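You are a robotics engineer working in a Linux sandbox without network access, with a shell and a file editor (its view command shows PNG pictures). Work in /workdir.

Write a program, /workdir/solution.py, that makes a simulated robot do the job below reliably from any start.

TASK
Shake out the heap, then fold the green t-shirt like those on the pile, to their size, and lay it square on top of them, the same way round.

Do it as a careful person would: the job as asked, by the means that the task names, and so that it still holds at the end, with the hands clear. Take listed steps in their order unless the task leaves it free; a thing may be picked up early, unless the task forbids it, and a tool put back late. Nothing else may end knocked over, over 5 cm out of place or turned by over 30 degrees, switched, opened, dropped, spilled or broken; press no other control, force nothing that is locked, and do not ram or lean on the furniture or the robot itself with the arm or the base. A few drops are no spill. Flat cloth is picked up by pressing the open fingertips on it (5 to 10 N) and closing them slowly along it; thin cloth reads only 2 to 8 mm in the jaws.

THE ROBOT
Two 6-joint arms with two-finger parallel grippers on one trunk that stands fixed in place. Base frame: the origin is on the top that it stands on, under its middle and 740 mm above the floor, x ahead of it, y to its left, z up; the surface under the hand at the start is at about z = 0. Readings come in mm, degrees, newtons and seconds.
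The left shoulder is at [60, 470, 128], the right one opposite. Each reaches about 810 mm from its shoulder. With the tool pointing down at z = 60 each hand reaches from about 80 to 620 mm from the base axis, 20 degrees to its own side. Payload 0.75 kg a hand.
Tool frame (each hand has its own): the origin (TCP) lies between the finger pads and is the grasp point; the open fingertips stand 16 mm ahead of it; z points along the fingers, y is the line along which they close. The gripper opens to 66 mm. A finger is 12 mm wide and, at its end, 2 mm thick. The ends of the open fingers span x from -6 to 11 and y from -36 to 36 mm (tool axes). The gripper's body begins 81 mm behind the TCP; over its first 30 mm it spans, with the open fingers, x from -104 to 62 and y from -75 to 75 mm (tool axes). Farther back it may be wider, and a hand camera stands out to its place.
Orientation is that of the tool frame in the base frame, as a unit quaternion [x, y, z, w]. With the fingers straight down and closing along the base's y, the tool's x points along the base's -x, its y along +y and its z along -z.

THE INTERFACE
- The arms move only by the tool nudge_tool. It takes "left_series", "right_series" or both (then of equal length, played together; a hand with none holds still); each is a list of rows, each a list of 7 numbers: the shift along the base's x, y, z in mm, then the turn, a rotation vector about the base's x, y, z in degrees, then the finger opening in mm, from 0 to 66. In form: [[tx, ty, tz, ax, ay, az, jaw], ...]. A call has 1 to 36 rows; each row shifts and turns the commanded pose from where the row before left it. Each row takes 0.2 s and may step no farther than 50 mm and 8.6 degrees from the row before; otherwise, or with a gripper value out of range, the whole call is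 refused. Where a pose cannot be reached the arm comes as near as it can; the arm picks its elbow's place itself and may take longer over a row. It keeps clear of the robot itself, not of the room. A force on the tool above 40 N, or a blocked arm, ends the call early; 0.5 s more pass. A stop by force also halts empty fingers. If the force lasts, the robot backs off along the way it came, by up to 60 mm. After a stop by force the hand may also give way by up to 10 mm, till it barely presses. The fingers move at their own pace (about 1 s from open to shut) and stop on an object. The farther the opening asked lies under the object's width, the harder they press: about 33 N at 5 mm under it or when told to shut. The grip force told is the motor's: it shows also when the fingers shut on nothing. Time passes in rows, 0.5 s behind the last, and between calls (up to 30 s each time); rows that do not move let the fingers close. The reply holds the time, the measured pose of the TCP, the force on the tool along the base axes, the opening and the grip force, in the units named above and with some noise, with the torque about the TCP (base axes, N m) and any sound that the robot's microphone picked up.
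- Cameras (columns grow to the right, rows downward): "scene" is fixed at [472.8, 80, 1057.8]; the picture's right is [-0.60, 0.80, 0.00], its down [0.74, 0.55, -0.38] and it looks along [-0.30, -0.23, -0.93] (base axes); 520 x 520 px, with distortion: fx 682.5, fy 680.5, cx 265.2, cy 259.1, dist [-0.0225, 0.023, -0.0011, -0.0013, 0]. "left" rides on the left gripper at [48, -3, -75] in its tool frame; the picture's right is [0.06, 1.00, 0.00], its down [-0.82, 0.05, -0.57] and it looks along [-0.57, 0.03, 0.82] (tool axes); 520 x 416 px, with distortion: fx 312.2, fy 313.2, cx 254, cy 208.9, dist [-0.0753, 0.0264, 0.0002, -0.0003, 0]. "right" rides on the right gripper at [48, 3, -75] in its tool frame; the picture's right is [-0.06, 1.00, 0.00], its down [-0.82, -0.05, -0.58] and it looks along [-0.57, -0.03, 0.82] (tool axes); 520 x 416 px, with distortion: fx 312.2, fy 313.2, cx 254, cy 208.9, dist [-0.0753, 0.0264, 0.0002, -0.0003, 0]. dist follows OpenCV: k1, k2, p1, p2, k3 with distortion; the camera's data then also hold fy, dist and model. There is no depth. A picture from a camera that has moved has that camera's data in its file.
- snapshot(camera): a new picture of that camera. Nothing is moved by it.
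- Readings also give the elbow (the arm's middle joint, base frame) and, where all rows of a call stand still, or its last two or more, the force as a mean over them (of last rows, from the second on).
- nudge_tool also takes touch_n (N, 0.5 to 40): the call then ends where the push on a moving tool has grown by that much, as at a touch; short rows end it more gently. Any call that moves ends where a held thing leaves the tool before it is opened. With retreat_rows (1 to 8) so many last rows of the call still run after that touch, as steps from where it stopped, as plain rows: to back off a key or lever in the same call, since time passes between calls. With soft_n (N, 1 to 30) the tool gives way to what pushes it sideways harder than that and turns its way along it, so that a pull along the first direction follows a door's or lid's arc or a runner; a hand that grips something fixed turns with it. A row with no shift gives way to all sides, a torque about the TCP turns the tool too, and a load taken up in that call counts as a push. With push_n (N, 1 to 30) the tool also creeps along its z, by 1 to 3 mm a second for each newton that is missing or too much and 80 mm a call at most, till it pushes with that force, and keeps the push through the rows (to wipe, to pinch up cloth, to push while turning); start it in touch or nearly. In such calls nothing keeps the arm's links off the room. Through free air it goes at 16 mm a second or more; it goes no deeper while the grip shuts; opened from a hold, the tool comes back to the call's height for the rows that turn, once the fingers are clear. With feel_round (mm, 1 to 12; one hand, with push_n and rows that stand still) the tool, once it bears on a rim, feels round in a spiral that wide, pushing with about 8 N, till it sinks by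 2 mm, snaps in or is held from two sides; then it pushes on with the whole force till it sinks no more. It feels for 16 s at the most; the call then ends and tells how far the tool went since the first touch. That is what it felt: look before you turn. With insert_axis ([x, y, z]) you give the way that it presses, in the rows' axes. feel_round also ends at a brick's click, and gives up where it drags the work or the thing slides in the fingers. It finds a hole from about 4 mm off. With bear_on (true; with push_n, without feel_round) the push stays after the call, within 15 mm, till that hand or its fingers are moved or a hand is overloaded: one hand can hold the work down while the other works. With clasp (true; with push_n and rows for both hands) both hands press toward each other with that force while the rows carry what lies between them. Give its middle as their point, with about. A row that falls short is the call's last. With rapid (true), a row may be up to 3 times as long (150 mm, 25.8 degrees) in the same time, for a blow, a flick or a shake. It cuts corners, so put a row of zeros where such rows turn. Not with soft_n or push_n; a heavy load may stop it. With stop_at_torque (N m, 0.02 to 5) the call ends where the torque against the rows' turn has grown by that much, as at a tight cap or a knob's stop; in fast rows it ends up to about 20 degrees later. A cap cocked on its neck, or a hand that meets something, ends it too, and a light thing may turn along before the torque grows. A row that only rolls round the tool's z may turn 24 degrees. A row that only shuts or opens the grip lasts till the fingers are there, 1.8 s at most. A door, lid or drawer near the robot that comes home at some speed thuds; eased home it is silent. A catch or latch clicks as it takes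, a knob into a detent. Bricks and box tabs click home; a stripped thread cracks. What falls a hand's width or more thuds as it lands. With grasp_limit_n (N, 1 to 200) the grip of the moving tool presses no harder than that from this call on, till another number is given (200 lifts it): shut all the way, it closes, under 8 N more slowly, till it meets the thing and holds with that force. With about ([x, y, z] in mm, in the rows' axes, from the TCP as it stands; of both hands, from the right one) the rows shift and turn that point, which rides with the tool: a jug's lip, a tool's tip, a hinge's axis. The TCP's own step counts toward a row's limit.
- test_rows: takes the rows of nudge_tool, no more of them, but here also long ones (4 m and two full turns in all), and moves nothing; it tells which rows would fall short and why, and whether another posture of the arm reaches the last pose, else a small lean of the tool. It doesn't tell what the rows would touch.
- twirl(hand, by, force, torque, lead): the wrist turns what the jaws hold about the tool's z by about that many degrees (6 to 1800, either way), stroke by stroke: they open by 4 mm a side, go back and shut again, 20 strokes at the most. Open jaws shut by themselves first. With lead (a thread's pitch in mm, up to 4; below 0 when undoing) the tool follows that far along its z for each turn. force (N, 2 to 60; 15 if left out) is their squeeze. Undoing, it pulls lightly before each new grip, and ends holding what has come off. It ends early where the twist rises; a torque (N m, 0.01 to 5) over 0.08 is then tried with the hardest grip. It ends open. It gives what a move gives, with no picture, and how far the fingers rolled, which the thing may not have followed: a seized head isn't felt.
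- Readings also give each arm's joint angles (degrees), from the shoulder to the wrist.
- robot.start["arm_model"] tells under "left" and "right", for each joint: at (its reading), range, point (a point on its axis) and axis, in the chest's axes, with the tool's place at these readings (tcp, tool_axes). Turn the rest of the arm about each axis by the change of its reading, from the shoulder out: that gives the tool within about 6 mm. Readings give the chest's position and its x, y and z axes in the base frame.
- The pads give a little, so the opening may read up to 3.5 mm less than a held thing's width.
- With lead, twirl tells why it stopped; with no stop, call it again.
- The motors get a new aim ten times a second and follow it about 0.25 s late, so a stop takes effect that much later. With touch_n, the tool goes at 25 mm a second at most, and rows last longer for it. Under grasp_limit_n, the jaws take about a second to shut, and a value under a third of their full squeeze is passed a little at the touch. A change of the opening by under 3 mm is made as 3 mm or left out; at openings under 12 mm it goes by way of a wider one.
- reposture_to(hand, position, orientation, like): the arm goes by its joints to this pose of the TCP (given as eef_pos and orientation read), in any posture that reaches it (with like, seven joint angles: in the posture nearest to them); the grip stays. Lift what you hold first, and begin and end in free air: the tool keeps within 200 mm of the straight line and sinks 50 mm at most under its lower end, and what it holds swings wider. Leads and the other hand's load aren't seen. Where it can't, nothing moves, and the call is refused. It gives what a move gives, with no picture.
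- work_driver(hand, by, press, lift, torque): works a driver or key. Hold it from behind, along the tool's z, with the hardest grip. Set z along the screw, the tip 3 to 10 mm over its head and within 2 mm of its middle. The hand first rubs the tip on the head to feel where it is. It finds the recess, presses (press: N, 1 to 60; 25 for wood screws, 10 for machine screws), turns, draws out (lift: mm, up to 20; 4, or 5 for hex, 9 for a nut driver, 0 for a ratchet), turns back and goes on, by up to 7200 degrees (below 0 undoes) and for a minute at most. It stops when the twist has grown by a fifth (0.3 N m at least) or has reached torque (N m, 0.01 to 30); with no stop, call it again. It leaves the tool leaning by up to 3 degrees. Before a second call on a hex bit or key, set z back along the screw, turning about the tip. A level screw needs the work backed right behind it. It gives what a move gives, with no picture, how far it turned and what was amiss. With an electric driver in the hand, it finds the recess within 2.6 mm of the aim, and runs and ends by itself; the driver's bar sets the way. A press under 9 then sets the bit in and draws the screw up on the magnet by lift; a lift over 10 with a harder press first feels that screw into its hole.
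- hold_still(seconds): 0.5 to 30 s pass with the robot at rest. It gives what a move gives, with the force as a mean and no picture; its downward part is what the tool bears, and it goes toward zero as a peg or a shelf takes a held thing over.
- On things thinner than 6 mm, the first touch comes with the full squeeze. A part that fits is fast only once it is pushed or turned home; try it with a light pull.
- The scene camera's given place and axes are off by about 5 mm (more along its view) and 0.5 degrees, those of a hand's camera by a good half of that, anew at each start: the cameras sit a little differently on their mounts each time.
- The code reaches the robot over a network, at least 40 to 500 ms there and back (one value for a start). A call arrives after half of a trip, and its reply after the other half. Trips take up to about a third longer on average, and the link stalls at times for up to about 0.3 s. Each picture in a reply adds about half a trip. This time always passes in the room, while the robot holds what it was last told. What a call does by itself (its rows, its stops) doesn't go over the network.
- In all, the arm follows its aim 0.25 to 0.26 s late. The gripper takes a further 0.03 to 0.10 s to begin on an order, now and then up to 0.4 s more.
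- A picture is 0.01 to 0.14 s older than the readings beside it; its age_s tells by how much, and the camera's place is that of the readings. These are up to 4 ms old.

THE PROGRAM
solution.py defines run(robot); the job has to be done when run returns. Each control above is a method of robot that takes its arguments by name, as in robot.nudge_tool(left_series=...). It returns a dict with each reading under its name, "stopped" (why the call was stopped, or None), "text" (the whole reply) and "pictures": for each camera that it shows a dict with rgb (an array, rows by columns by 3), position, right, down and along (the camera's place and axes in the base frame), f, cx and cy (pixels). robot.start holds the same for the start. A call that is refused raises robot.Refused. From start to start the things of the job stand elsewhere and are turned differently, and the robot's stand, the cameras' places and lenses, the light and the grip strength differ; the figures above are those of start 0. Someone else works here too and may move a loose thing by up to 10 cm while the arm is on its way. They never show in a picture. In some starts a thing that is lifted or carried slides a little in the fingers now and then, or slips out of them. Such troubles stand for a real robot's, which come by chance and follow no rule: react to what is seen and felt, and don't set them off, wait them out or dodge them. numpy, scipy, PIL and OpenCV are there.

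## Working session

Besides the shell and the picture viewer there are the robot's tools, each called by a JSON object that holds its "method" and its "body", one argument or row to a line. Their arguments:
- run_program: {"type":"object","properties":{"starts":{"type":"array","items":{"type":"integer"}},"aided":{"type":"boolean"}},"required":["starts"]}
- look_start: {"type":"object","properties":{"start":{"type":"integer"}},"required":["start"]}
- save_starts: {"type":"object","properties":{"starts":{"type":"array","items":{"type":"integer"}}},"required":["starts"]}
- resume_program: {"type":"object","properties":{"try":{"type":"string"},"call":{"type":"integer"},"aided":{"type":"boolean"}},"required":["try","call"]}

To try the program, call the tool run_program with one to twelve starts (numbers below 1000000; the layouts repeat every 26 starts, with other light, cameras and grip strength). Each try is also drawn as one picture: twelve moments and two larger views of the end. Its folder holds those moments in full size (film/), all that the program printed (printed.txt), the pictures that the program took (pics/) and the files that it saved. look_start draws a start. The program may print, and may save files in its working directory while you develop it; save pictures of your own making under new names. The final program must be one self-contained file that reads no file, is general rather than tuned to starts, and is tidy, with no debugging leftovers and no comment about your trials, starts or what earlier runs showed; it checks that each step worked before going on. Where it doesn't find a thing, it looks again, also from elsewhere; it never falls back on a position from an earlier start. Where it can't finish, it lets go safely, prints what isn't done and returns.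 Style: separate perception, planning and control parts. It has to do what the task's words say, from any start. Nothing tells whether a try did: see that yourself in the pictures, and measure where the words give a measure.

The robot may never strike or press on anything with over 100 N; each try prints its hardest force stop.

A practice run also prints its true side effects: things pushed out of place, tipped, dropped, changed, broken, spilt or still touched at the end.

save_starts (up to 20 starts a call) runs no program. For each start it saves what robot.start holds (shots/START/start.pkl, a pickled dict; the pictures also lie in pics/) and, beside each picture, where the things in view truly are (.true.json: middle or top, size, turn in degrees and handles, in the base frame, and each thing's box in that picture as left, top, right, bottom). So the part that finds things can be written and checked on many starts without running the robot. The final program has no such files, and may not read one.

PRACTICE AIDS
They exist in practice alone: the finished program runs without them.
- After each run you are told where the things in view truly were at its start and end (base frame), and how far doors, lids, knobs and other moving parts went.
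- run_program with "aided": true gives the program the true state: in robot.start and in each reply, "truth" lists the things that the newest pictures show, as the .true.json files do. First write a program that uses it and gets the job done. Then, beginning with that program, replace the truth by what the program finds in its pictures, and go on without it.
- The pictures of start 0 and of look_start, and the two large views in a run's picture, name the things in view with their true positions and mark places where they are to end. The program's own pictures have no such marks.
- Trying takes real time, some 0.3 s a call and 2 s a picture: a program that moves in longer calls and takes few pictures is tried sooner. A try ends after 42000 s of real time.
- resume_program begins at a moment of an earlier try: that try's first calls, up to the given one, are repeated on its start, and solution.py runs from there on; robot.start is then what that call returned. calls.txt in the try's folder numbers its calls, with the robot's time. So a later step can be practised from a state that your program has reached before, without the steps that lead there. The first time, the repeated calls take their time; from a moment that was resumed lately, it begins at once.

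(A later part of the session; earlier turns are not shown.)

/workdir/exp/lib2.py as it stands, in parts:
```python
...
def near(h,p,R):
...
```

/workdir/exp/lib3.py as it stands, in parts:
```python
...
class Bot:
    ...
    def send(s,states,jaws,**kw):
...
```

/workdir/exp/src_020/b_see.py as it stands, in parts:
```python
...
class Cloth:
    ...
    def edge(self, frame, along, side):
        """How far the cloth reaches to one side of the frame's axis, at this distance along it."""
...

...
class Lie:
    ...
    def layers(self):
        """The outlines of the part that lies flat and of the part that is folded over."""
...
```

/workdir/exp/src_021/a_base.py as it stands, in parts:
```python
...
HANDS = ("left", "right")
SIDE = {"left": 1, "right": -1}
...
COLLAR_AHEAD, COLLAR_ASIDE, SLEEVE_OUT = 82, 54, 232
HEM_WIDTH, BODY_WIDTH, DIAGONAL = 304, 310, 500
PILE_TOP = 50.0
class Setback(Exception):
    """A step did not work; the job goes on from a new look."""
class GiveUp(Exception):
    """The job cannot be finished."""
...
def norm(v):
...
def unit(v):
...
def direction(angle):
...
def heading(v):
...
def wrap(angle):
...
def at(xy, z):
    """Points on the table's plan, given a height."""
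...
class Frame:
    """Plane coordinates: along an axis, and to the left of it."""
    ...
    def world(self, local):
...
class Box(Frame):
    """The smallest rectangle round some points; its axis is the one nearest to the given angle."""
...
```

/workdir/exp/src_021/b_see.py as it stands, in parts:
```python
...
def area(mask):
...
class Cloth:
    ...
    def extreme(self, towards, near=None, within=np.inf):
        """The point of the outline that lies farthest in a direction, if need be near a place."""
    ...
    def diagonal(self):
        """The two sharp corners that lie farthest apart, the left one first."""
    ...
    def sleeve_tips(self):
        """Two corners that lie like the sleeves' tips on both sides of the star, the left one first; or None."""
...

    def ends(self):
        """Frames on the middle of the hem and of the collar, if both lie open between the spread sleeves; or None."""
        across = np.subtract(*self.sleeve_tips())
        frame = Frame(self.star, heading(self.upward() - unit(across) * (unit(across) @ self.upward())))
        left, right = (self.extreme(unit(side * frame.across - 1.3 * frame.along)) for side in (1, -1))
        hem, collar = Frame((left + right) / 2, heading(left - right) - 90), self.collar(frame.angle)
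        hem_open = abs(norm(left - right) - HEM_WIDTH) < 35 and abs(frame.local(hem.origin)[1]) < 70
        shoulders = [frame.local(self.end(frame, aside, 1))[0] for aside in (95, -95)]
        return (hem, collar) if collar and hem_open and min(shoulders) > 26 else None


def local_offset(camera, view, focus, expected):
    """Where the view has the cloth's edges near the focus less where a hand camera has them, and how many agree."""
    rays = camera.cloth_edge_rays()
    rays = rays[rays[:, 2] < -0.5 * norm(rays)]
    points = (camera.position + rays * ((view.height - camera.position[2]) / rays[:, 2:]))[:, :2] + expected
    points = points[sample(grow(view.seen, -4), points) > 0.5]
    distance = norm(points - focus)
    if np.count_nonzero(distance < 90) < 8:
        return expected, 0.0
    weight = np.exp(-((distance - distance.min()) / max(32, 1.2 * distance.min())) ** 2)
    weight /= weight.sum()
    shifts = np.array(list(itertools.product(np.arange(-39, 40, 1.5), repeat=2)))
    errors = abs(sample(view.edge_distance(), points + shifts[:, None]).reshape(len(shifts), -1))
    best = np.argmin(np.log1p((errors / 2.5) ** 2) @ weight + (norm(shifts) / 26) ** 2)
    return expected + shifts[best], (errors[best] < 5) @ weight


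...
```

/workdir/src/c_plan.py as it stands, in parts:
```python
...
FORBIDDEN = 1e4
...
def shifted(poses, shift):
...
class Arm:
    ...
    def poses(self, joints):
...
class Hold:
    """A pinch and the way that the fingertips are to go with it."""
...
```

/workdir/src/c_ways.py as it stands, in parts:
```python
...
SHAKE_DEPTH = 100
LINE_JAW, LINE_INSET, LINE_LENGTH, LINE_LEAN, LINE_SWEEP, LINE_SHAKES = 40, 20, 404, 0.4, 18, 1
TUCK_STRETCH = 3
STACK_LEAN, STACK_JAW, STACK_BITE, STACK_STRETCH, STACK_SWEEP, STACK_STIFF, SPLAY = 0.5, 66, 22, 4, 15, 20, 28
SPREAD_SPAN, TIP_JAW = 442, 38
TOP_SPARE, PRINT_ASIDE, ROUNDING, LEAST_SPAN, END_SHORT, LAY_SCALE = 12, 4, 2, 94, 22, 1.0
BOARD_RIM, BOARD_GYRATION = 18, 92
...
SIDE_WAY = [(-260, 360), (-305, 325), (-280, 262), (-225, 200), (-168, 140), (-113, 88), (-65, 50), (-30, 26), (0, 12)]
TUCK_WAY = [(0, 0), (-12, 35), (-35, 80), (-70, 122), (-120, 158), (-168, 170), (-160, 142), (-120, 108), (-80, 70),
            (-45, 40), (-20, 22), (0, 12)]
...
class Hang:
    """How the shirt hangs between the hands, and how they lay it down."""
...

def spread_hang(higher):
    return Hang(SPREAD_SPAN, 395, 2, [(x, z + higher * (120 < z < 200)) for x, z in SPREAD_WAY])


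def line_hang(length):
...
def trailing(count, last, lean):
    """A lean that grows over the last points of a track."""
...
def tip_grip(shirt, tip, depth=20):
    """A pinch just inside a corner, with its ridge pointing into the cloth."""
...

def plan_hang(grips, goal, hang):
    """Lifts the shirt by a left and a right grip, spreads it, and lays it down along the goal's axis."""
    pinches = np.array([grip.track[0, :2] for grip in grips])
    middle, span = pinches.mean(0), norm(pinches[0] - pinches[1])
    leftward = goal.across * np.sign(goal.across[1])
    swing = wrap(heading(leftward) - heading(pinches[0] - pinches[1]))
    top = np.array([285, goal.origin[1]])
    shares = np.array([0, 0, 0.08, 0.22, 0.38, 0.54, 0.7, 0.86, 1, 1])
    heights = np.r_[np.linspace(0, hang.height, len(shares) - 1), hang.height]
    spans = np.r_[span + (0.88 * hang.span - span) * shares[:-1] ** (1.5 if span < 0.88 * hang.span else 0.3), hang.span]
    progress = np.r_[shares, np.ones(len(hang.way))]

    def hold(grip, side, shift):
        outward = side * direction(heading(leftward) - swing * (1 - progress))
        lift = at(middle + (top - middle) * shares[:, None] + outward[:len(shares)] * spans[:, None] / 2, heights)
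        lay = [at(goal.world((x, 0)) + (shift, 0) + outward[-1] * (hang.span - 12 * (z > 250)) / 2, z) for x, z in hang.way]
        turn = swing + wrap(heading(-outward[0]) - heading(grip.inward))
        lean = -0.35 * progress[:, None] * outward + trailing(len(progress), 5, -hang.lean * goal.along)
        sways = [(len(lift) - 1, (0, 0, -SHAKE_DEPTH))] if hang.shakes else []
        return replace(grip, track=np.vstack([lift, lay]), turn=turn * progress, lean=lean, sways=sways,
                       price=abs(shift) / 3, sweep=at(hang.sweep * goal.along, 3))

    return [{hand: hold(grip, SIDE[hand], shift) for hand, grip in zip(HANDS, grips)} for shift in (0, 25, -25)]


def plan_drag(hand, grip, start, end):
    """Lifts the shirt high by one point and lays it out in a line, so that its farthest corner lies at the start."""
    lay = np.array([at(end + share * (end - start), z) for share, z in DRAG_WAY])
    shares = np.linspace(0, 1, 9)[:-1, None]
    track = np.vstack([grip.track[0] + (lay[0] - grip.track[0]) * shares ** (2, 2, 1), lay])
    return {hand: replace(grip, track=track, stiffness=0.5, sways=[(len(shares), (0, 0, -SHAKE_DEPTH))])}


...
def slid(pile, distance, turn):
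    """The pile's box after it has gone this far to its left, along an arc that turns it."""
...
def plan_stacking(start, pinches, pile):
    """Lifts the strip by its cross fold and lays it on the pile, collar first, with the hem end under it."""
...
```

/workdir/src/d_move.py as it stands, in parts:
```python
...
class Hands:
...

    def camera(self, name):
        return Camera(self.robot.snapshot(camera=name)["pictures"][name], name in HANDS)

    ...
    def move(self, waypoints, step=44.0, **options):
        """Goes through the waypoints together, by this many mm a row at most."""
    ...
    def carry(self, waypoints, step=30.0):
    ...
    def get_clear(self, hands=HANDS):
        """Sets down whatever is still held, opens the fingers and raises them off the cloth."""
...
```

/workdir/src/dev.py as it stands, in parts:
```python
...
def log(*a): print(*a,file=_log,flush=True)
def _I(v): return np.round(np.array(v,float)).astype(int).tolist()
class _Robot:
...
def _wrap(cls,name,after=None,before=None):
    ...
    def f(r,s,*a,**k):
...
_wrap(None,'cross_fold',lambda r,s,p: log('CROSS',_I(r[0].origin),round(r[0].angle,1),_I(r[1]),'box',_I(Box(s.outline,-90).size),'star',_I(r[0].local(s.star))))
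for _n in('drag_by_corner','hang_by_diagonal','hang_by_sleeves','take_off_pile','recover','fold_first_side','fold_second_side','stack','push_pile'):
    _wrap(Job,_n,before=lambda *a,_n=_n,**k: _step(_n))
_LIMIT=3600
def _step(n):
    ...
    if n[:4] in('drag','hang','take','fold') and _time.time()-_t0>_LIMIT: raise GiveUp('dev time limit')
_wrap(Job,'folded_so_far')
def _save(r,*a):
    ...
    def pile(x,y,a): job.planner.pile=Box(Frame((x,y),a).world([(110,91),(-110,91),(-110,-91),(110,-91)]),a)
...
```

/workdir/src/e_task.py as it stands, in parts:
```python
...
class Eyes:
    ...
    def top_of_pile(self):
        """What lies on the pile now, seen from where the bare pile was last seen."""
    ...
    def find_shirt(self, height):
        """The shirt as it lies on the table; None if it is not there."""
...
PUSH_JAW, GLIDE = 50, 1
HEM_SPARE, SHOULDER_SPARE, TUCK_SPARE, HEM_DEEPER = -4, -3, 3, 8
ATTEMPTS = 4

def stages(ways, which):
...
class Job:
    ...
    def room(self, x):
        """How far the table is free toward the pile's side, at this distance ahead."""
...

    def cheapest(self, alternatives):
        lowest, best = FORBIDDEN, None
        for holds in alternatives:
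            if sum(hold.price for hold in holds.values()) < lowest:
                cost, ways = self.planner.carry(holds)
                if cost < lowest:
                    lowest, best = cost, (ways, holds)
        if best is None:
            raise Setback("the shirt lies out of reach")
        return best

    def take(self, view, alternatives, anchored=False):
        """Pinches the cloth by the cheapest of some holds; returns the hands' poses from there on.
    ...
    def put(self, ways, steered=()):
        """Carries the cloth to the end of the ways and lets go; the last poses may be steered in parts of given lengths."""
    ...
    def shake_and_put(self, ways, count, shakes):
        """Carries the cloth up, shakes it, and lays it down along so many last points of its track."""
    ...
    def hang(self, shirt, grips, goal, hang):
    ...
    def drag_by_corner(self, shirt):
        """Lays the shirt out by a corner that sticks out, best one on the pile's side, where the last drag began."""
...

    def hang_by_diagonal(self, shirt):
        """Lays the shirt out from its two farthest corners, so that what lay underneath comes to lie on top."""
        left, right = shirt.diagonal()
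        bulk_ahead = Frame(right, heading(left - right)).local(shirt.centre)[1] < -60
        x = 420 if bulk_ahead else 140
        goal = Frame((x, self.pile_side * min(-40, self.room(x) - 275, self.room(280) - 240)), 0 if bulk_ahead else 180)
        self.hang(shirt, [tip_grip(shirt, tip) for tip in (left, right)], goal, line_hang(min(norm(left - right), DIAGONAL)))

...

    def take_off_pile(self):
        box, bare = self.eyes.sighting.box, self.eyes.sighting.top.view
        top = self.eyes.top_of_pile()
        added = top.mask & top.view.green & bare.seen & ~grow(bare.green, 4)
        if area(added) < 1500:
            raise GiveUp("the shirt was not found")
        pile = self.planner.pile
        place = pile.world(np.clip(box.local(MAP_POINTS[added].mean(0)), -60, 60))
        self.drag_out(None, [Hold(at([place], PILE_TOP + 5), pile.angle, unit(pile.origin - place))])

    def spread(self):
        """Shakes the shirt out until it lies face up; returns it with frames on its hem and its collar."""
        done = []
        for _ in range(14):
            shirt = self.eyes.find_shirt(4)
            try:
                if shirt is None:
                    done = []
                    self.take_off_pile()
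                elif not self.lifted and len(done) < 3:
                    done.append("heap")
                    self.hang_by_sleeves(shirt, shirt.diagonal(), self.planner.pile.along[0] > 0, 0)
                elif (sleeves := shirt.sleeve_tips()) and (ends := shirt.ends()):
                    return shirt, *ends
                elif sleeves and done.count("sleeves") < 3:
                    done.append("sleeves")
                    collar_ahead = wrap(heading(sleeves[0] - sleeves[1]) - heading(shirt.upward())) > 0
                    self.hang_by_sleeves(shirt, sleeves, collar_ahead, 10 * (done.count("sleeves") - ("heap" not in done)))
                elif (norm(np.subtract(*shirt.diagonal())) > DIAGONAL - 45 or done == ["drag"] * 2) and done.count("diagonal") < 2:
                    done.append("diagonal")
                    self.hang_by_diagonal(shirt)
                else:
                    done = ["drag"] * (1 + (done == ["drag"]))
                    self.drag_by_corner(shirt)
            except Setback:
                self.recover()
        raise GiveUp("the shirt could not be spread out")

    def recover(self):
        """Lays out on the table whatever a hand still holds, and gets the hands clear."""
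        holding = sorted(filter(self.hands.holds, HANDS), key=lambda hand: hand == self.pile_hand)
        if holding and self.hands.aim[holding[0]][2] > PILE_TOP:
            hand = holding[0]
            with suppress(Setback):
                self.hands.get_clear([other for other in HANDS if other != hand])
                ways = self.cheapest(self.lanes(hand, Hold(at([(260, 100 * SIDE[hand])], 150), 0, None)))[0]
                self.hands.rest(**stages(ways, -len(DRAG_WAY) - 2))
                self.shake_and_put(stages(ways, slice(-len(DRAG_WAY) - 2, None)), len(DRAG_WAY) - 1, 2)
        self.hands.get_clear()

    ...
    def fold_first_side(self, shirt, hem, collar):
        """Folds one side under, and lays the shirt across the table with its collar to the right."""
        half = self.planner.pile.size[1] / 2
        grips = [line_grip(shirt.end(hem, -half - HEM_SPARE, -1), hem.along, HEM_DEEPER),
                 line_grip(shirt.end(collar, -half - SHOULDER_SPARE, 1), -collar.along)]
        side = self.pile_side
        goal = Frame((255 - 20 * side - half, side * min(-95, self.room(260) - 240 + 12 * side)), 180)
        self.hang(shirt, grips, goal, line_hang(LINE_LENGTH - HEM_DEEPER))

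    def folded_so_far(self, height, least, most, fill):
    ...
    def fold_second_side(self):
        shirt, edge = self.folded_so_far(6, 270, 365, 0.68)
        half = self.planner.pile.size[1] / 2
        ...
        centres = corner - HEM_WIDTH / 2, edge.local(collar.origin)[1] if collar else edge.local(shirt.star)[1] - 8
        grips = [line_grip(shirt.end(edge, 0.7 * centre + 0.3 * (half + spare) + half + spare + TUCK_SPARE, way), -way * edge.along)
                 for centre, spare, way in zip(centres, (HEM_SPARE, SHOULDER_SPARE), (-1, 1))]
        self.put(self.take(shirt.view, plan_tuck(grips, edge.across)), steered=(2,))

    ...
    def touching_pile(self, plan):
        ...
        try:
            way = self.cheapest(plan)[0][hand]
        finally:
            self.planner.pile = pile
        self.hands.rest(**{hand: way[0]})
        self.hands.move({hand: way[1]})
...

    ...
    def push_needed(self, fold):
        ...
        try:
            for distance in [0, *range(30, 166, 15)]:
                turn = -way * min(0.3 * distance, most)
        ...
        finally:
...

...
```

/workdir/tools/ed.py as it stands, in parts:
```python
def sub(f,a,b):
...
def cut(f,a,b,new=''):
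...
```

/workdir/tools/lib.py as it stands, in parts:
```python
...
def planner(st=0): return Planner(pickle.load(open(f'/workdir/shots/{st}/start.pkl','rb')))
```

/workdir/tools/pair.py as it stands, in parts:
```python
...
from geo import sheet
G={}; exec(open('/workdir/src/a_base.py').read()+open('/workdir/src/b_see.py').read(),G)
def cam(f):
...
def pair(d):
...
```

View /workdir/view/a.png

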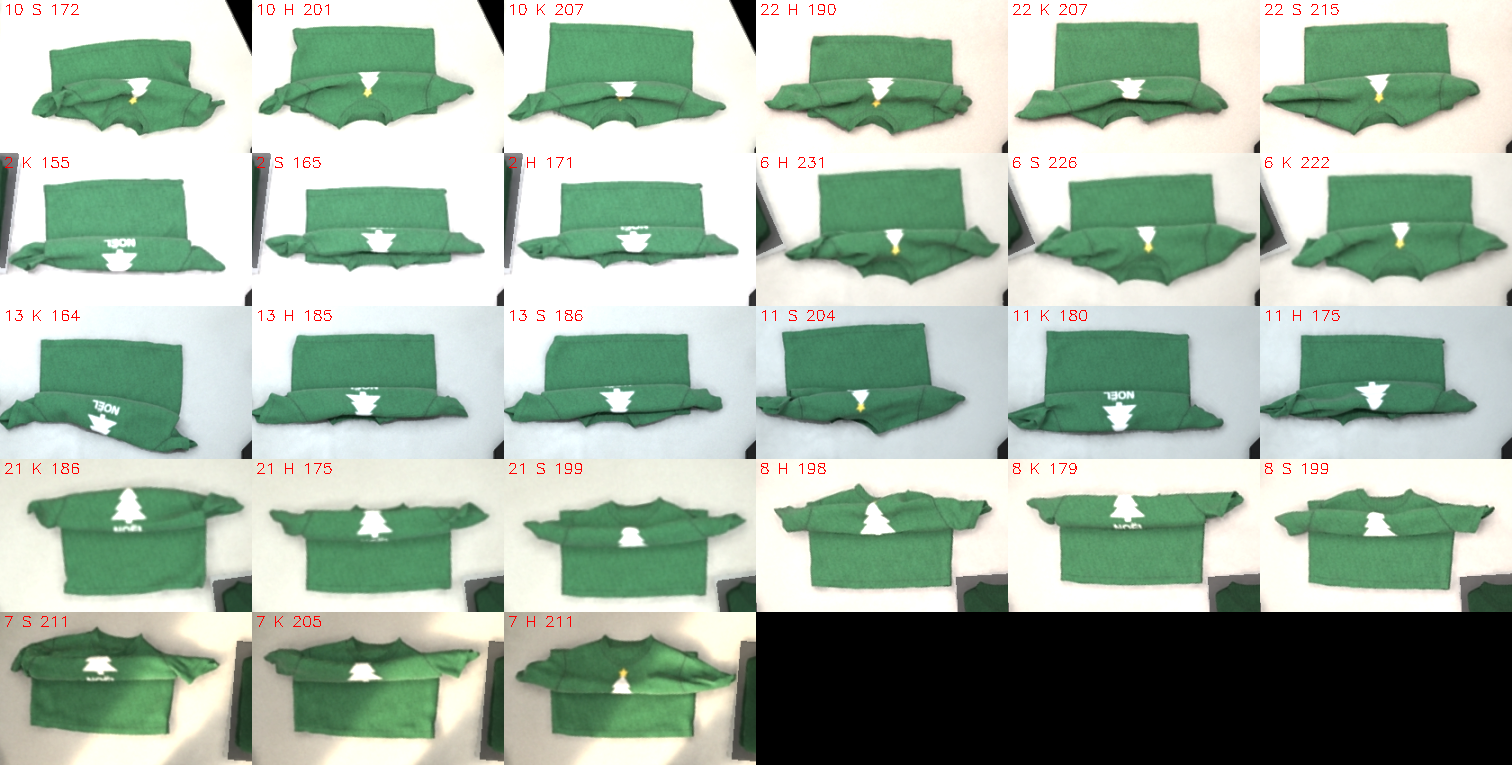

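```bash
cd /workdir/tools && cp -r ../src ../exp/src_025 && rm ../src/exp.py
cat ed.py; python - <<'E'
from ed import *
import os; os.chdir('/workdir/tools')
# ---- ways
sub('c_ways','''STACK_LEAN, STACK_JAW, STACK_BITE, STACK_STRETCH, STACK_SWEEP, STACK_STIFF, SPLAY = 0.5, 66, 22, 4, 15, 20, 28''','''STACK_LEAN, STACK_JAW, STACK_BITE, STACK_STRETCH, STACK_SWEEP, STACK_STIFF, SPLAY = 0.5, 66, 22, 4, 15, 20, 24''')
sub('c_ways','''LEAST_SPAN, END_SHORT, LAY_SCALE = 12, 4, 2, 94, 22, 1.0''','''LEAST_SPAN, END_SHORT, LAY_SCALE = 10, 4, 2, 100, 26, 0.88
NUDGE_JAW, NUDGE_LIFT, NUDGE_TURN, PACKET_GYRATION = 50, 25, 90, 85''')
cut('c_ways','def plan_hang(','def plan_drag(','''def led(grip, shift):
    """The grip with a first move close above the table."""
    return replace(grip, track=np.vstack([grip.track, grip.track + at(shift, 15)]))


def plan_hang(grips, goal, hang):
    """Lifts the shirt by a left and a right grip, spreads it, and lays it down along the goal's axis."""
    starts, lead = np.array([grip.track[-1, :2] for grip in grips]), len(grips[0].track) - 1
    middle, span = starts.mean(0), norm(starts[0] - starts[1])
    leftward = goal.across * np.sign(goal.across[1])
    swing = wrap(heading(leftward) - heading(starts[0] - starts[1]))
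    top = np.array([285, goal.origin[1]])
    shares = np.array([0, 0, 0.08, 0.22, 0.38, 0.54, 0.7, 0.86, 1, 1])
    heights = np.r_[np.linspace(0, hang.height, len(shares) - 1), hang.height]
    spans = np.r_[span + (0.88 * hang.span - span) * shares[:-1] ** (1.5 if span < 0.88 * hang.span else 0.3), hang.span]
    progress = np.r_[np.zeros(lead), shares, np.ones(len(hang.way))]

    def hold(grip, side, shift):
        outward = side * direction(heading(leftward) - swing * (1 - progress))
        lift = at(middle + (top - middle) * shares[:, None] + outward[lead:-len(hang.way)] * spans[:, None] / 2, heights)
        lay = [at(goal.world((x, 0)) + (shift, 0) + outward[-1] * (hang.span - 12 * (z > 250)) / 2, z) for x, z in hang.way]
        turn = swing + wrap(heading(-outward[0]) - heading(grip.inward))
        lean = -0.35 * progress[:, None] * outward + trailing(len(progress), 5, -hang.lean * goal.along)
        return replace(grip, track=np.vstack([grip.track, lift[1:], lay]), turn=turn * progress, lean=lean,
                       sways=[(lead + len(lift) - 1, (0, 0, -SHAKE_DEPTH))], price=abs(shift) / 3,
                       sweep=at(hang.sweep * goal.along, 3))

    return [{hand: hold(grip, SIDE[hand], shift) for hand, grip in zip(HANDS, grips)} for shift in (0, 25, -25)]


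''')
open('../src/c_ways.py','a').write('''def plan_nudge(hand, pile, ahead, at_collar, at_fold):
    """Draws the folded shirt along the pile, and its two ends to the left, by one pinch through all layers."""
    aside, turn = (at_collar + at_fold) / 2, (at_collar - at_fold) / (2 * PACKET_GYRATION)
    along = np.clip(PACKET_GYRATION ** 2 * turn / np.copysign(max(abs(aside), 4), aside), -55, 40)
    start, end = pile.world([(along - ahead, -aside - turn * along), (along, 0)])
    track = at([start, start, end, end], PILE_TOP + 4 + np.array([0, NUDGE_LIFT, NUDGE_LIFT, 10]))
    return [{hand: Hold(track, pile.angle + NUDGE_TURN, -pile.along, NUDGE_JAW, stiffness=4)}]


''')
E
tail -25 ../src/c_ways.py | head -16; cat fake.py
```

```text
def sub(f,a,b):
    f='/workdir/src/'+f; s=open(f).read(); assert s.count(a)==1,(f,s.count(a),a[:60]); open(f,'w').write(s.replace(a,b))
def cut(f,a,b,new=''):
    f='/workdir/src/'+f; s=open(f).read(); i=s.index(a); j=s.index(b,i+1) if b else len(s); open(f,'w').write(s[:i]+new+s[j:])
    middle = Frame(box.world((star[0] + COLLAR_AHEAD - pile.size[0] - TOP_SPARE, 0)), box.angle + 90)
    centre = middle.local(MAP_POINTS[strip.print].mean(0))[0] - PRINT_ASIDE
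    edges = np.array([middle.local(strip.end(middle, 0, way))[0] for way in (-1, 1)])
    reach = np.clip(2 * abs(edges - centre) + 2 * ROUNDING - BODY_WIDTH / 2 + STACK_BITE, 25, 70)
    pinches = centre + (-1, 1) * (reach + max(0, LEAST_SPAN - reach.sum()) / 2)
    return Frame(middle.world((edges.mean(), 0)), box.angle + 180), edges.mean() - pinches


def plan_stacking(start, pinches, pile):
    """Lifts the strip by its cross fold and lays it on the pile, collar first, with the hem end under it."""
    end = Frame(pile.world((END_SHORT - pile.size[0] / 2, 0)), pile.angle + 180)
    turn = wrap(end.angle - start.angle)
    rise = np.array([at(start.world((x, 0)), z + 3) for x, z in PEEL_WAY])
    lay = np.array([at(end.world((x * LAY_SCALE, 0)), z + PILE_TOP) for x, z in STACK_WAY])
    swing = np.linspace(at(rise[-1], lay[0, 2]), lay[0], 6)[:-1]
    progress = np.r_[np.zeros(len(rise)), np.linspace(0, 1, 6)[:-1], np.ones(len(lay))]
"""fake.py starts...: kinematic stand-in with drawn pictures and an ideal cloth, to catch errors before a real try"""
import sys,json,pickle,numpy as np,os,time,cv2
from scipy.spatial.transform import Rotation as Rot
from geo import project
class Fake:
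    class Refused(Exception): pass
    def __init__(s,st,G):
        s.G=G; s.start=pickle.load(open(f'/workdir/shots/{st}/start.pkl','rb')); T={}; s.rng=np.random.default_rng(st+int(os.environ.get('SEED',0))*1000)
        for k in range(st%26,46,26):
          for c in ['scene','left','right']:
            for t in json.load(open(f'/workdir/shots/{k}/pics/000_{c}.true.json'))['things']:
                key=t['name']+('top' if t['name'].startswith('folded') and t['centre'][2]>30 else '')
                if k==st or key not in T: T[key]=t
        s.T=T; s.start['truth']=list(T.values()); s.l=dict(s.start); s.l['text']='clock: 0'; s.mount={}
        for h in('left','right'):
            R=Rot.from_quat(s.l[h+'_orientation']).as_matrix(); p=s.start['pictures'][h]
            s.mount[h]=((np.array(p['position'])-s.l[h+'_eef_pos'])@R,np.array([p[k] for k in('right','down','along')])@R)
        t=T['green t-shirt']; a,b=np.array(t['own_corners'])[2:,:2]; F=G['Frame']((a+b)/2,G['heading'](a-b))
        s.polys=[F.world([(125,0),(60,40),(30,75),(-30,75),(-60,40),(-125,0),(-60,-40),(0,-60),(60,-40)])]; s.marks=[]; s.z=3
        p=T['folded green t-shirttop']; s.pile=G['Frame'](p['centre'][:2],p['yaw']+90); s.B=p['centre'][1]<0; s.shakes=0; s.worst=99; s.gap=99; s.sides=0
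        for n in [n for n in G if n.startswith('plan_') and n!='plan_lay_down']:
            def g(*a,_f=G[n],_n=n,**k): s.op=(_n,a); return _f(*a,**k)
            G[n]=g
        J=G['Job'].__init__
        def init(j,r): J(j,r); s.job=j
        G['Job'].__init__=init
    def apply(s):
        n,a=s.op; G=s.G; s.marks=[]; N=lambda *v: s.rng.normal(size=len(v))*v*float(os.environ.get('NOISE',1))
        F=G['Frame']; sym=lambda h:h+[(x,-y) for x,y in h[::-1]]
        def marks(f): s.marks=[(f.world([(255,32),(338,0),(255,-32)]),(250,250,250)),(f.world([(338,7),(338,-7),(352,-7),(352,7.)]),(240,215,40))]
        if n=='plan_hang' and a[2].shakes==2:
            g=a[1]; f=F(g.world((-335,0))+N(6,8),g.angle+N(2)[0]); s.polys=[f.world(sym([(170,153),(280,160),(295,190),(325,235),(388,125),(410,80),(430,55),(419,25)]))]; marks(f); s.f=f
        elif n=='plan_hang' and a[0][0].thinnest:
            g=a[1]; f=F(g.origin,-90+N(2)[0]); s.f=f=F(f.world((-200,92))+N(4,4),f.angle); s.polys=[f.world([(0,153),(260,160),(257,188),(317,235),(388,125),(410,80),(430,55),(419,0),(430,-55),(403,-93),(0,-93)])]; marks(f)
        elif n=='plan_hang':
            g=a[1]; T=lambda P:g.world([(-y,x-252) for x,y in P]); s.polys=[T([(0,0),(161,204),(138,219),(138,296),(269,282),(350,270),(435,201),(463,124),(504,0)])]; s.sides+=1
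            if s.sides%2==0: q=T([(339,170),(339-63,170-78)]); u=G['unit'](q[0]-q[1]); marks(F(q[0]-345*u,G['heading'](u)))
        elif n=='plan_drag': p=s.job.hands.aim[s.last][:2]; d=s.job.pile_side; s.polys=[p+np.array([(0,-15*d),(60,200*d),(50,330*d),(0,470*d),(-50,300*d)])]
        elif n=='plan_tuck': s.polys=[s.f.world([(0,93),(403,93),(430,55),(419,0),(430,-55),(403,-93),(0,-93)])]; marks(s.f)
        elif n=='plan_stacking': s.polys=[]
    def nudge_tool(s,**k):
        s.l=dict(s.l); B={}; done=False; G=s.G
        for h in('left','right'):
            rows=k.get(h+'_series'); P=[]
            def pose():
                R=Rot.from_quat([s.l[h+'_orientation']]).as_matrix(); return G['poses_of'](s.l[h+'_eef_pos']+16*R[:,:,2],R)[0]
            if rows:
                assert len(rows)<=36; f=3 if k.get('rapid') else 1; n=len(rows)
                for r in rows:
                    assert np.linalg.norm(r[:3])<=50*f and np.linalg.norm(r[3:6])<=8.6*f and 0<=r[6]<=66,r
                    if s.l[h+'_grip_width']==5 and r[6]>5: done=True; s.last=h
                    s.l[h+'_eef_pos']=list(np.array(s.l[h+'_eef_pos'])+r[:3]); s.l[h+'_orientation']=list((Rot.from_rotvec(r[3:6],degrees=True)*Rot.from_quat(s.l[h+'_orientation'])).as_quat()); s.l[h+'_grip_width']=0 if s.l[h+'_grip_width']==0 and r[6]==0 else max(r[6],5); P.append(pose())
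            s.l[h+'_joint angles']=np.insert(s.job.planner.arms[h].solve(pose())[0][0],2,0)*([-1,1,-1,1,-1,1,-1] if h=='left' else 1)
            m,B[h]=s.job.planner.slack(h,P or [pose()])
            if rows and s.l['clock']>0:
                s.worst=min(s.worst,m.min())
                if m.min()<-5: G['log']('FAKE slack',h,m.min().round(),np.round(P[m.argmin()]))
        g=G['gaps'](B['left'],B['right']).min(); s.gap=min(s.gap,g)
        if g<5: G['log']('FAKE gap',g)
        if k.get('rapid'):
            s.shakes+=1
            if s.shakes==int(os.environ.get('SLIP',0)): s.l[os.environ.get('HAND','left')+'_grip_width']=0
        if done: s.apply()
        if hasattr(s,'op') and s.op[0]=='plan_push': s.pile=G['slid'](s.pile,*s.op[1][2:]); s.op=('pushed',)
        s.l['clock']+=.2*n+.5
        return s.l
    def snapshot(s,camera):
        p=dict(s.start['pictures'][camera]); at=s.G['at']
        if camera!='scene':
            R=Rot.from_quat(s.l[camera+'_orientation']).as_matrix(); o,A=s.mount[camera]
            p['position']=s.l[camera+'_eef_pos']+R@o; p['right'],p['down'],p['along']=A@R.T
        H,W=p['rgb'].shape[:2]; uv=np.stack(np.meshgrid(np.arange(W),np.arange(H)),-1).astype(float)
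        n=cv2.undistortPoints(uv.reshape(-1,1,2),np.array([[p['f'],0,p['cx']],[0,p['fy'],p['cy']],[0,0,1]]),np.array(p['dist'],float)).reshape(H,W,2)
        ray=at(n,1.)@np.array([p[k] for k in('right','down','along')]); im=np.full((H,W,3),185,np.uint8); o=np.array(p['position']); g=(50,110,60)
        for z,items in((s.z,[(q,g) for q in s.polys]+s.marks),(50,[(s.pile.world([(-108,88),(86,88),(108,50),(98,0),(108,-50),(86,-88),(-108,-88)]),g),(s.pile.world([(-70,38),(25,0),(-70,-38)]),(250,250,250)),(s.pile.world([(22,7),(36,7),(36,-7),(22,-7)]),(240,215,40))])):
            tex=np.zeros((1400,1400,3),np.uint8)
            for q,c in items: cv2.fillPoly(tex,[np.round(q+700).astype(np.int32)],c)
            w=(o[:2]+ray[...,:2]*((z-o[2])/np.minimum(ray[...,2:],-1e-3))+700).astype(np.float32); L=cv2.remap(tex,w,None,cv2.INTER_NEAREST); m=L.any(-1); im[m]=L[m]
        if camera!='scene': im[s.G['behind_fingers'](n[...,0]*.95,n[...,1]-.02)]=25
        p['rgb']=im; cv2.imwrite(camera+'.png',im[...,::-1])
        return {'pictures':{camera:p}}
if __name__=='__main__':
    for st in sys.argv[1:]:
        os.makedirs('/tmp/fk/'+st,exist_ok=True); os.chdir('/tmp/fk/'+st)
        G={'__name__':'__main__'}; exec(compile(open('/workdir/solution.py').read(),'/workdir/solution.py','exec'),G)
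        t=time.time()
        try: r=Fake(int(st),G)
        except KeyError as e: print(st,'no truth',e); continue
        G['run'](r)
        print(st,'t %.0f cpu %.0f slack %.0f gap %.0f'%(r.l['clock'],time.time()-t,r.worst,r.gap),r.op[0] if hasattr(r,'op') else '',[l.strip()[:90] for l in open('log.txt') if 'SETBACK' in l or 'FAKE' in l][:3],flush=True)Traceback (most recent call last):
  File "<stdin>", line 4, in <module>
  File "/workdir/tools/ed.py", line 2, in sub
    f='/workdir/src/'+f; s=open(f).read(); assert s.count(a)==1,(f,s.count(a),a[:60]); open(f,'w').write(s.replace(a,b))
                           ~~~~^^^
FileNotFoundError: [Errno 2] No such file or directory: '/workdir/src/c_ways'
```

```bash
cd /workdir/tools && export OMP_NUM_THREADS=1 && python - <<'E'
from ed import *
# ---- ways
sub('c_ways.py','''4, 15, 20, 28''','''4, 15, 20, 24''')
sub('c_ways.py','''LEAST_SPAN, END_SHORT, LAY_SCALE = 12, 4, 2, 94, 22, 1.0''','''LEAST_SPAN, END_SHORT, LAY_SCALE = 10, 4, 2, 100, 26, 0.88
NUDGE_JAW, NUDGE_LIFT, NUDGE_TURN, PACKET_GYRATION = 50, 25, 90, 85''')
sub('c_ways.py','''TUCK_WAY =''','''HEM_WAY = [(-300, 465), (-345, 430), (-320, 360), (-255, 270), (-180, 180), (-110, 100), (-50, 42), (0, 12)]
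TUCK_WAY =''')
cut('c_ways.py','def plan_hang(','def plan_drag(','''def led(grip, shift):
    """The grip with a first move close above the table."""
    return replace(grip, track=np.vstack([grip.track, grip.track + at(shift, 15)]))


def plan_hang(grips, goal, hang):
    """Lifts the shirt by a left and a right grip, spreads it, and lays it down along the goal's axis."""
    starts, lead = np.array([grip.track[-1, :2] for grip in grips]), len(grips[0].track) - 1
    middle, span = starts.mean(0), norm(starts[0] - starts[1])
    leftward = goal.across * np.sign(goal.across[1])
    swing = wrap(heading(leftward) - heading(starts[0] - starts[1]))
    top = np.array([285, goal.origin[1]])
    shares = np.array([0, 0, 0.08, 0.22, 0.38, 0.54, 0.7, 0.86, 1, 1])
    heights = np.r_[np.linspace(0, hang.height, len(shares) - 1), hang.height]
    spans = np.r_[span + (0.88 * hang.span - span) * shares[:-1] ** (1.5 if span < 0.88 * hang.span else 0.3), hang.span]
    progress = np.r_[np.zeros(lead), shares, np.ones(len(hang.way))]

    def hold(grip, side, shift):
        outward = side * direction(heading(leftward) - swing * (1 - progress))
        lift = at(middle + (top - middle) * shares[:, None] + outward[lead:-len(hang.way)] * spans[:, None] / 2, heights)
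        lay = [at(goal.world((x, 0)) + (shift, 0) + outward[-1] * (hang.span - 12 * (z > 250)) / 2, z) for x, z in hang.way]
        turn = swing + wrap(heading(-outward[0]) - heading(grip.inward))
        lean = -0.35 * progress[:, None] * outward + trailing(len(progress), 5, -hang.lean * goal.along)
        return replace(grip, track=np.vstack([grip.track, lift[1:], lay]), turn=turn * progress, lean=lean,
                       sways=[(lead + len(lift) - 1, (0, 0, -SHAKE_DEPTH))], price=abs(shift) / 3,
                       sweep=at(hang.sweep * goal.along, 3))

    return [{hand: hold(grip, SIDE[hand], shift) for hand, grip in zip(HANDS, grips)} for shift in (0, 25, -25)]


''')
open('../src/c_ways.py','a').write('''def plan_nudge(hand, pile, ahead, at_collar, at_fold):
    """Draws the folded shirt along the pile, and its two ends to the left, by one pinch through all layers."""
    aside, turn = (at_collar + at_fold) / 2, (at_collar - at_fold) / (2 * PACKET_GYRATION)
    along = np.clip(PACKET_GYRATION ** 2 * turn / np.copysign(max(abs(aside), 4), aside), -55, 40)
    start, end = pile.world([(along - ahead, -aside - turn * along), (along, 0)])
    track = at([start, start, end, end], PILE_TOP + 4 + np.array([0, NUDGE_LIFT, NUDGE_LIFT, 10]))
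    return [{hand: Hold(track, pile.angle + NUDGE_TURN, -pile.along, NUDGE_JAW, stiffness=4)}]


''')
# ---- perception
cut('b_see.py','    def ends(self):','def local_offset','''    def hem(self, chest):
        """A frame on the middle of the hem, if that lies open and straight behind a frame on the chest."""
        left, right = (self.extreme(unit(side * chest.across - 1.3 * chest.along)) for side in (1, -1))
        hem = Frame((left + right) / 2, heading(left - right) - 90)
        fits = abs(norm(left - right) - HEM_WIDTH) < 35 and abs(chest.local(hem.origin)[1]) < 70
        return hem if fits and abs(hem.local(self.end(hem, 0, -1))[0]) < 25 else None

    def tee(self):
        """The sleeves' tips, the left one first, and a frame on the hem, if the outline is that of a T; or None."""
        tips = sorted((point for point, _ in self.tips()), key=lambda point: -point[1])
        for left, right in sorted(itertools.combinations(tips, 2), key=lambda pair: -norm(pair[0] - pair[1])):
            for turn in (-90, 90) if abs(norm(left - right) - 2 * SLEEVE_OUT + 10) < 45 else ():
                chest = Frame((left + right) / 2, heading(left - right) + turn)
                hem = self.hem(chest)
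                if hem and abs(wrap(hem.angle - chest.angle)) < 15 and abs(hem.local(chest.origin)[1]) < 35:
                    return (left, right), hem
        return None

    def ends(self):
        """Frames on the middle of the hem and of the collar, if both lie open between the spread sleeves; or None."""
        across = np.subtract(*self.sleeve_tips())
        chest = Frame(self.star, heading(self.upward() - unit(across) * (unit(across) @ self.upward())))
        hem, collar = self.hem(chest), self.collar(chest.angle)
        shoulders = [chest.local(self.end(chest, aside, 1))[0] for aside in (95, -95)]
        return (hem, collar) if hem and collar and min(shoulders) > 26 else None


class Fit:
    """How a folded shirt lies on the box of the bare pile, seen from above together with that."""

    def __init__(self, top, box):
        local, half = box.local(top.outline), box.size / 2 + 4
        along, across = local.T
        parts = [(along, half[0])] + [(across[end * (along - along.mean()) >= 0], half[1]) for end in (1, -1)]
        # What juts out at both ends, to both sides of the collar's half, and to both sides of the fold's half.
        self.jutting = np.maximum([(part.max() - edge, -part.min() - edge) for part, edge in parts], 0)
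        self.errors = self.jutting @ (1, -1) * np.where(self.jutting.min(1) > 0, 0.5, (0.6, 0.8, 0.8))
        self.folded = (top.star is not None and norm(box.local(top.star) - (half[0] - COLLAR_AHEAD, 0)) < 65
                       and area(top.print) > 2500 and top.upward() @ box.along > 0.8
                       and area(top.mask) > 0.76 * Box(top.outline, 0).size.prod())
        self.square = self.folded and self.jutting.max() < 25 and self.jutting.sum(1).max() < 35


''')
# ---- control
sub('d_move.py','''    def camera(self, name):''','''    def strain(self):
        """By how much the hands are nearer together than they were told to be."""
        return norm(np.subtract(*self.aim.values())[:3]) - norm(np.subtract(*map(self.pose, HANDS))[:3])

    def camera(self, name):''')
# ---- task
sub('e_task.py','ATTEMPTS = 4','''TRIAL_SPAN, TRIAL_STRAIN = 260, 22
EASY_COST, NUDGE_FROM = 150, 9
ATTEMPTS, SPREAD_STEPS = 6, 20''')
sub('e_task.py','''    def cheapest(self, alternatives):
        lowest, best = FORBIDDEN, None
''','''    def cheapest(self, alternatives, lowest=FORBIDDEN):
        best = None
''')
cut('e_task.py','    def hang_by_diagonal','    def take_off_pile','''    def hang_by_corners(self, shirt, corners, hang):
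        """Lays the shirt out from two corners, so that what lay underneath comes to lie on top."""
        left, right = sorted(corners, key=lambda point: -point[1])
        bulk_ahead = Frame(right, heading(left - right)).local(shirt.centre)[1] < -40
        x = 430 if bulk_ahead else 135
        goal = Frame((x, self.pile_side * min(-40, self.room(x) - 275, self.room(280) - 240)), 0 if bulk_ahead else 180)
        self.hang(shirt, [tip_grip(shirt, tip, 25) for tip in (left, right)], goal, hang)
        return goal

    def hang_by_apex(self, shirt, line, side):
        """Takes the corner farthest from the line that the shirt hung by, most likely a sleeve, and an end of that line.

        Returns the new line and the side on which that corner has come to lie.
        """
        apex = shirt.extreme(-line.along)
        ends = [shirt.extreme(unit((0, way) + line.along), line.origin + (0, 230 * way), 120) for way in ([side] if side else (1, -1))]
        end = max(ends, key=lambda point: norm(point - apex))
        length = np.clip(norm(end - apex) + 20, 200, 2 * SLEEVE_OUT + 5 if side else DIAGONAL)
        return self.hang_by_corners(shirt, (apex, end), line_hang(length)), np.sign(apex[1] - end[1])

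    def hang_by_sleeves(self, shirt, tips, collar_ahead, higher):
        x = 275 if collar_ahead else 225
        goal = Frame((x, self.pile_side * np.clip(self.room(x) - 262, -120, -60)), 0 if collar_ahead else 180)
        self.hang(shirt, [tip_grip(shirt, tip) for tip in tips], goal, spread_hang(higher))

''')
cut('e_task.py','    def spread(self):','    def recover','''    def untangle(self):
        """Steps that bring out both sleeves from any tangle; each is sent the shirt as it then lies."""
        while True:
            for _ in range(2):
                shirt = yield
                if norm(np.subtract(*shirt.diagonal())) < DIAGONAL - 45:
                    self.drag_by_corner(shirt)
            shirt = yield
            corners, side = shirt.diagonal(), 0
            line = self.hang_by_corners(shirt, corners, line_hang(min(norm(np.subtract(*corners)) + 35, DIAGONAL - 10)))
            for _ in range(3):
                line, side = self.hang_by_apex((yield), line, side)

    def spread(self):
        """Shakes the shirt out until it lies face up; returns it with frames on its hem and its collar."""
        lays, untangling = 0, None
        for step in range(SPREAD_STEPS):
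            shirt = self.eyes.find_shirt(4)
            try:
                if shirt is None:
                    self.take_off_pile()
                    continue
                sleeves, tee = shirt.sleeve_tips(), shirt.tee()
                if not self.lifted and step < 3:
                    self.hang_by_sleeves(shirt, shirt.diagonal(), self.planner.pile.along[0] > 0, 0)
                    lays = 1
                elif sleeves and (ends := shirt.ends()):
                    return shirt, *ends
                elif (sleeves or tee and area(shirt.print) > 600) and lays < 4:
                    tips, upward = (sleeves, shirt.upward()) if sleeves else (tee[0], tee[1].along)
                    lays, untangling = lays + 1, None
                    self.hang_by_sleeves(shirt, tips, wrap(heading(tips[0] - tips[1]) - heading(upward)) > 0, 10 * (lays - 1))
                elif tee and lays < 4:
                    untangling = None
                    self.hang_by_corners(shirt, tee[1].world([(0, HEM_WIDTH / 2), (0, -HEM_WIDTH / 2)]), HEM_HANG)
                else:
                    if untangling is None:
                        lays, untangling = 0, self.untangle()
                        next(untangling)
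                    untangling.send(shirt)
            except Setback:
                untangling = None
                self.recover()
        raise GiveUp("the shirt could not be spread out")

''')
sub('c_ways.py','''def spread_hang(higher):''','''HEM_HANG = Hang(HEM_WIDTH - 25, 470, 2, HEM_WAY)


def spread_hang(higher):''')
sub('e_task.py','''        self.hang(shirt, grips, goal, line_hang(LINE_LENGTH - HEM_DEEPER))
''','''        near, far = sorted((grip.track[0, :2] for grip in grips), key=lambda point: point[0])
        pull = max(TRIAL_SPAN - norm(far - near), 0) * unit(far - near)
        hang = line_hang(LINE_LENGTH - HEM_DEEPER)
        grips = [led(grip, pull * (grip.track[0, 0] > near[0])) for grip in grips]
        ways = self.take(shirt.view, plan_hang(grips, goal, hang), anchored=True)
        self.trial_pull(stages(ways, 0))
        self.shake_and_put(ways, len(hang.way), hang.shakes)

    def trial_pull(self, poses):
        """Draws hem and shoulder apart; if the cloth resists, the shoulder's pinch has caught a layer underneath."""
        pinches, slack = dict(self.hands.aim), self.hands.strain()
        self.hands.carry(poses)
        if self.hands.strain() - slack > TRIAL_STRAIN:
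            self.hands.move({hand: shifted(pose, 0.3 * (pinches[hand] - pose)[:2]) for hand, pose in poses.items()})
            self.hands.get_clear(["right"])
            raise Setback("the fingers caught a layer too many")
''')
sub('e_task.py','''-way * edge.along)
''','''-way * edge.along,
                           TUCK_DEEPER * (way < 0))
''')
sub('e_task.py','HEM_DEEPER = -4, -3, 3, 8','HEM_DEEPER, TUCK_DEEPER = -2, -3, 3, 8, 4')
cut('e_task.py','''            for distance in [0, *range(30''','''        finally:
            self.planner.pile = pile
        raise Setback("the pile is out''','''            for limit, distance in itertools.product(limits, [0, *range(30, 166, 15)]):
                turn = -way * min(0.3 * distance, most)
                self.planner.pile = slid(pile, way * max(distance - 22, 0), turn)
                if limit == FORBIDDEN or self.room(280) > 105:
                    with suppress(Setback):
                        self.cheapest(plan_stacking(*fold, self.planner.pile), limit)
                        return way * distance, turn
''')
sub('e_task.py','''        try:
            for limit, distance''','''        limits = (EASY_COST, FORBIDDEN) if pile.corners()[:, 0].min() > 120 else (FORBIDDEN,)
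        try:
            for limit, distance''')
sub('e_task.py','''        self.eyes.top_of_pile()

    def restore''','''        """Draws the folded shirt into line with the pile."""
        for tries_left in range(3, -1, -1):
            fit = Fit(self.eyes.top_of_pile(), self.eyes.sighting.box)
            if not (tries_left and fit.folded and abs(fit.errors).max() > NUDGE_FROM):
                break
            with suppress(Setback):
                self.put(self.take(None, plan_nudge(self.pile_hand, self.planner.pile, *-fit.errors)), steered=(1,))
            self.hands.get_clear()
        if not fit.square:
            raise Setback("the shirt does not lie neatly on the pile")

    def restore''')
sub('dev.py',"'hang_by_diagonal',","'hang_by_corners','hang_by_apex','square_up',")
sub('dev.py',"_wrap(Job,'folded_so_far')","""_wrap(Job,'folded_so_far',lambda r,*a: log('     WIDTHS',[_I(np.ptp([f.local(r[0].end(f,0,w))[0] for w in(1,-1)])) for f in [Frame(r[0].star+d*r[1].along,r[1].angle+90) for d in(-320,-230,-140,-60,20)]]))
_wrap(Job,'trial_pull'); _wrap(Hands,'strain',lambda r,s: log('     strain %.0f'%r))
_wrap(Fit,'__init__',lambda r,s,t,b: log('     FIT',_I(s.jutting),_I(s.errors),s.folded,s.square,'print',area(t.print)))""")
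E
sed -i 's/_LIMIT=3600/_LIMIT=4200/' ../src/dev.py; sed -i "s/elif n=='plan_stacking': s.polys=\[\]/elif n in('plan_stacking','plan_nudge'): s.polys=[]/" fake.py
python make.py 22="NUDGE_FROM=-1" 21="NUDGE_FROM=-1" 10=pass; (timeout 500 python fake.py 22 & timeout 500 python fake.py 21; wait; SLIP=1 timeout 400 python fake.py 10); for s in 22 21 10; do grep "STEP\|NUDGE\|Error" /tmp/fk/$s/log.txt | cut -c1-60| tr '\n' ';'; echo; done; grep -A4 "STEP fold_first\|PLAN_NUDGE" /tmp/fk/2[12]/log.txt | grep "plan cost" | cut -c9-170
```

```text
[22, 21, 10]
22 t 187 cpu 23 slack -12 gap 34 pushed ['FAKE slack left -12.0 [447. 408.  10. -96.  -0.  11.]', 'FAKE slack left -12.0 [ 409.  147.    9. -100.    0.  -22.]']
21 t 160 cpu 26 slack -5 gap 21 plan_nudge ['FAKE slack right -5.0 [ -33. -319.  133.  110.   60.   15.]']
10 t 257 cpu 39 slack -12 gap 36 pushed ['SETBACK in carry : the cloth slipped out of the fingers', 'FAKE slack left -12.0 [395. 418.  10. -94.   0.   0.]', 'FAKE slack left -12.0 [365. 165.   9. -99.  -0. -22.]']
VARIANT NUDGE_FROM=-1;STEP hang_by_sleeves;STEP fold_first_side;STEP fold_second_side;STEP stack;STEP push_pile;STEP square_up;PLAN_NUDGE ([400, 248], 166.1, [223, 183]) 0 0 0;PLAN_NUDGE ([400, 248], 166.1, [223, 183]) 0 0 0;PLAN_NUDGE ([400, 248], 166.1, [223, 183]) 0 0 0;STEP push_pile;
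VARIANT NUDGE_FROM=-1;STEP hang_by_sleeves;STEP fold_first_side;STEP fold_second_side;STEP stack;STEP square_up;PLAN_NUDGE ([52, -237], 9.0, [224, 183]) 0 0 0;PLAN_NUDGE ([52, -237], 9.0, [224, 183]) 0 0 0;PLAN_NUDGE ([52, -237], 9.0, [224, 183]) 0 0 0;
STEP hang_by_sleeves;STEP recover;STEP hang_by_corners;STEP hang_by_apex;STEP hang_by_corners;STEP hang_by_sleeves;STEP fold_first_side;STEP fold_second_side;STEP stack;STEP push_pile;STEP square_up;STEP push_pile;
21/log.txt-  plan cost 25.2 cpu 1.9 ('l', [134, -13, -4, 0, 0], [166, 273, -90, 48, 0]) ('r', [322, -25, -3, 0, -11], [166, -83, -90, -12, -11])
21/log.txt-  plan cost 41.6 cpu 2.0 ('l', [134, -13, -4, 0, 0], [191, 273, -90, 0, 0]) ('r', [322, -25, -3, 0, -11], [191, -83, -90, -12, -22])
21/log.txt-  plan cost 42.7 cpu 2.1 ('l', [134, -13, -4, 0, 0], [141, 273, -90, 36, 0]) ('r', [322, -25, -3, 0, -11], [141, -83, -90, -12, -11])
21/log.txt-  plan cost 6.6 cpu 0.3 ('r', [52, -237, 99, 0, -11], [52, -237, 99, 0, -11])
21/log.txt-  plan cost 6.6 cpu 0.3 ('r', [52, -237, 99, 0, -11], [52, -237, 99, 0, -11])
21/log.txt-  plan cost 6.6 cpu 0.3 ('r', [52, -237, 99, 0, -11], [52, -237, 99, 0, -11])
22/log.txt-  plan cost 19.4 cpu 1.6 ('l', [356, 29, -3, 0, 0], [126, 83, 75, 0, -22]) ('r', [168, 36, -3, 0, 11], [126, -273, 90, -36, 0])
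22/log.txt-  plan cost 35.9 cpu 1.6 ('l', [356, 29, -3, 0, 0], [151, 83, 75, 0, -22]) ('r', [168, 36, -3, 0, 11], [151, -273, 90, 24, 22])
22/log.txt-  plan cost 37.2 cpu 1.7 ('l', [356, 29, -3, 0, 0], [101, 83, 75, 12, -22]) ('r', [168, 36, -3, 0, 11], [101, -273, 90, -24, -11])
22/log.txt-  plan cost 1.0 cpu 0.3 ('l', [400, 248, -104, 0, 0], [400, 248, -104, 0, 0])
22/log.txt-  plan cost 1.0 cpu 0.3 ('l', [400, 248, -104, 0, 0], [400, 248, -104, 0, 0])
22/log.txt-  plan cost 1.0 cpu 0.3 ('l', [400, 248, -104, 0, 0], [400, 248, -104, 0, 0])
```

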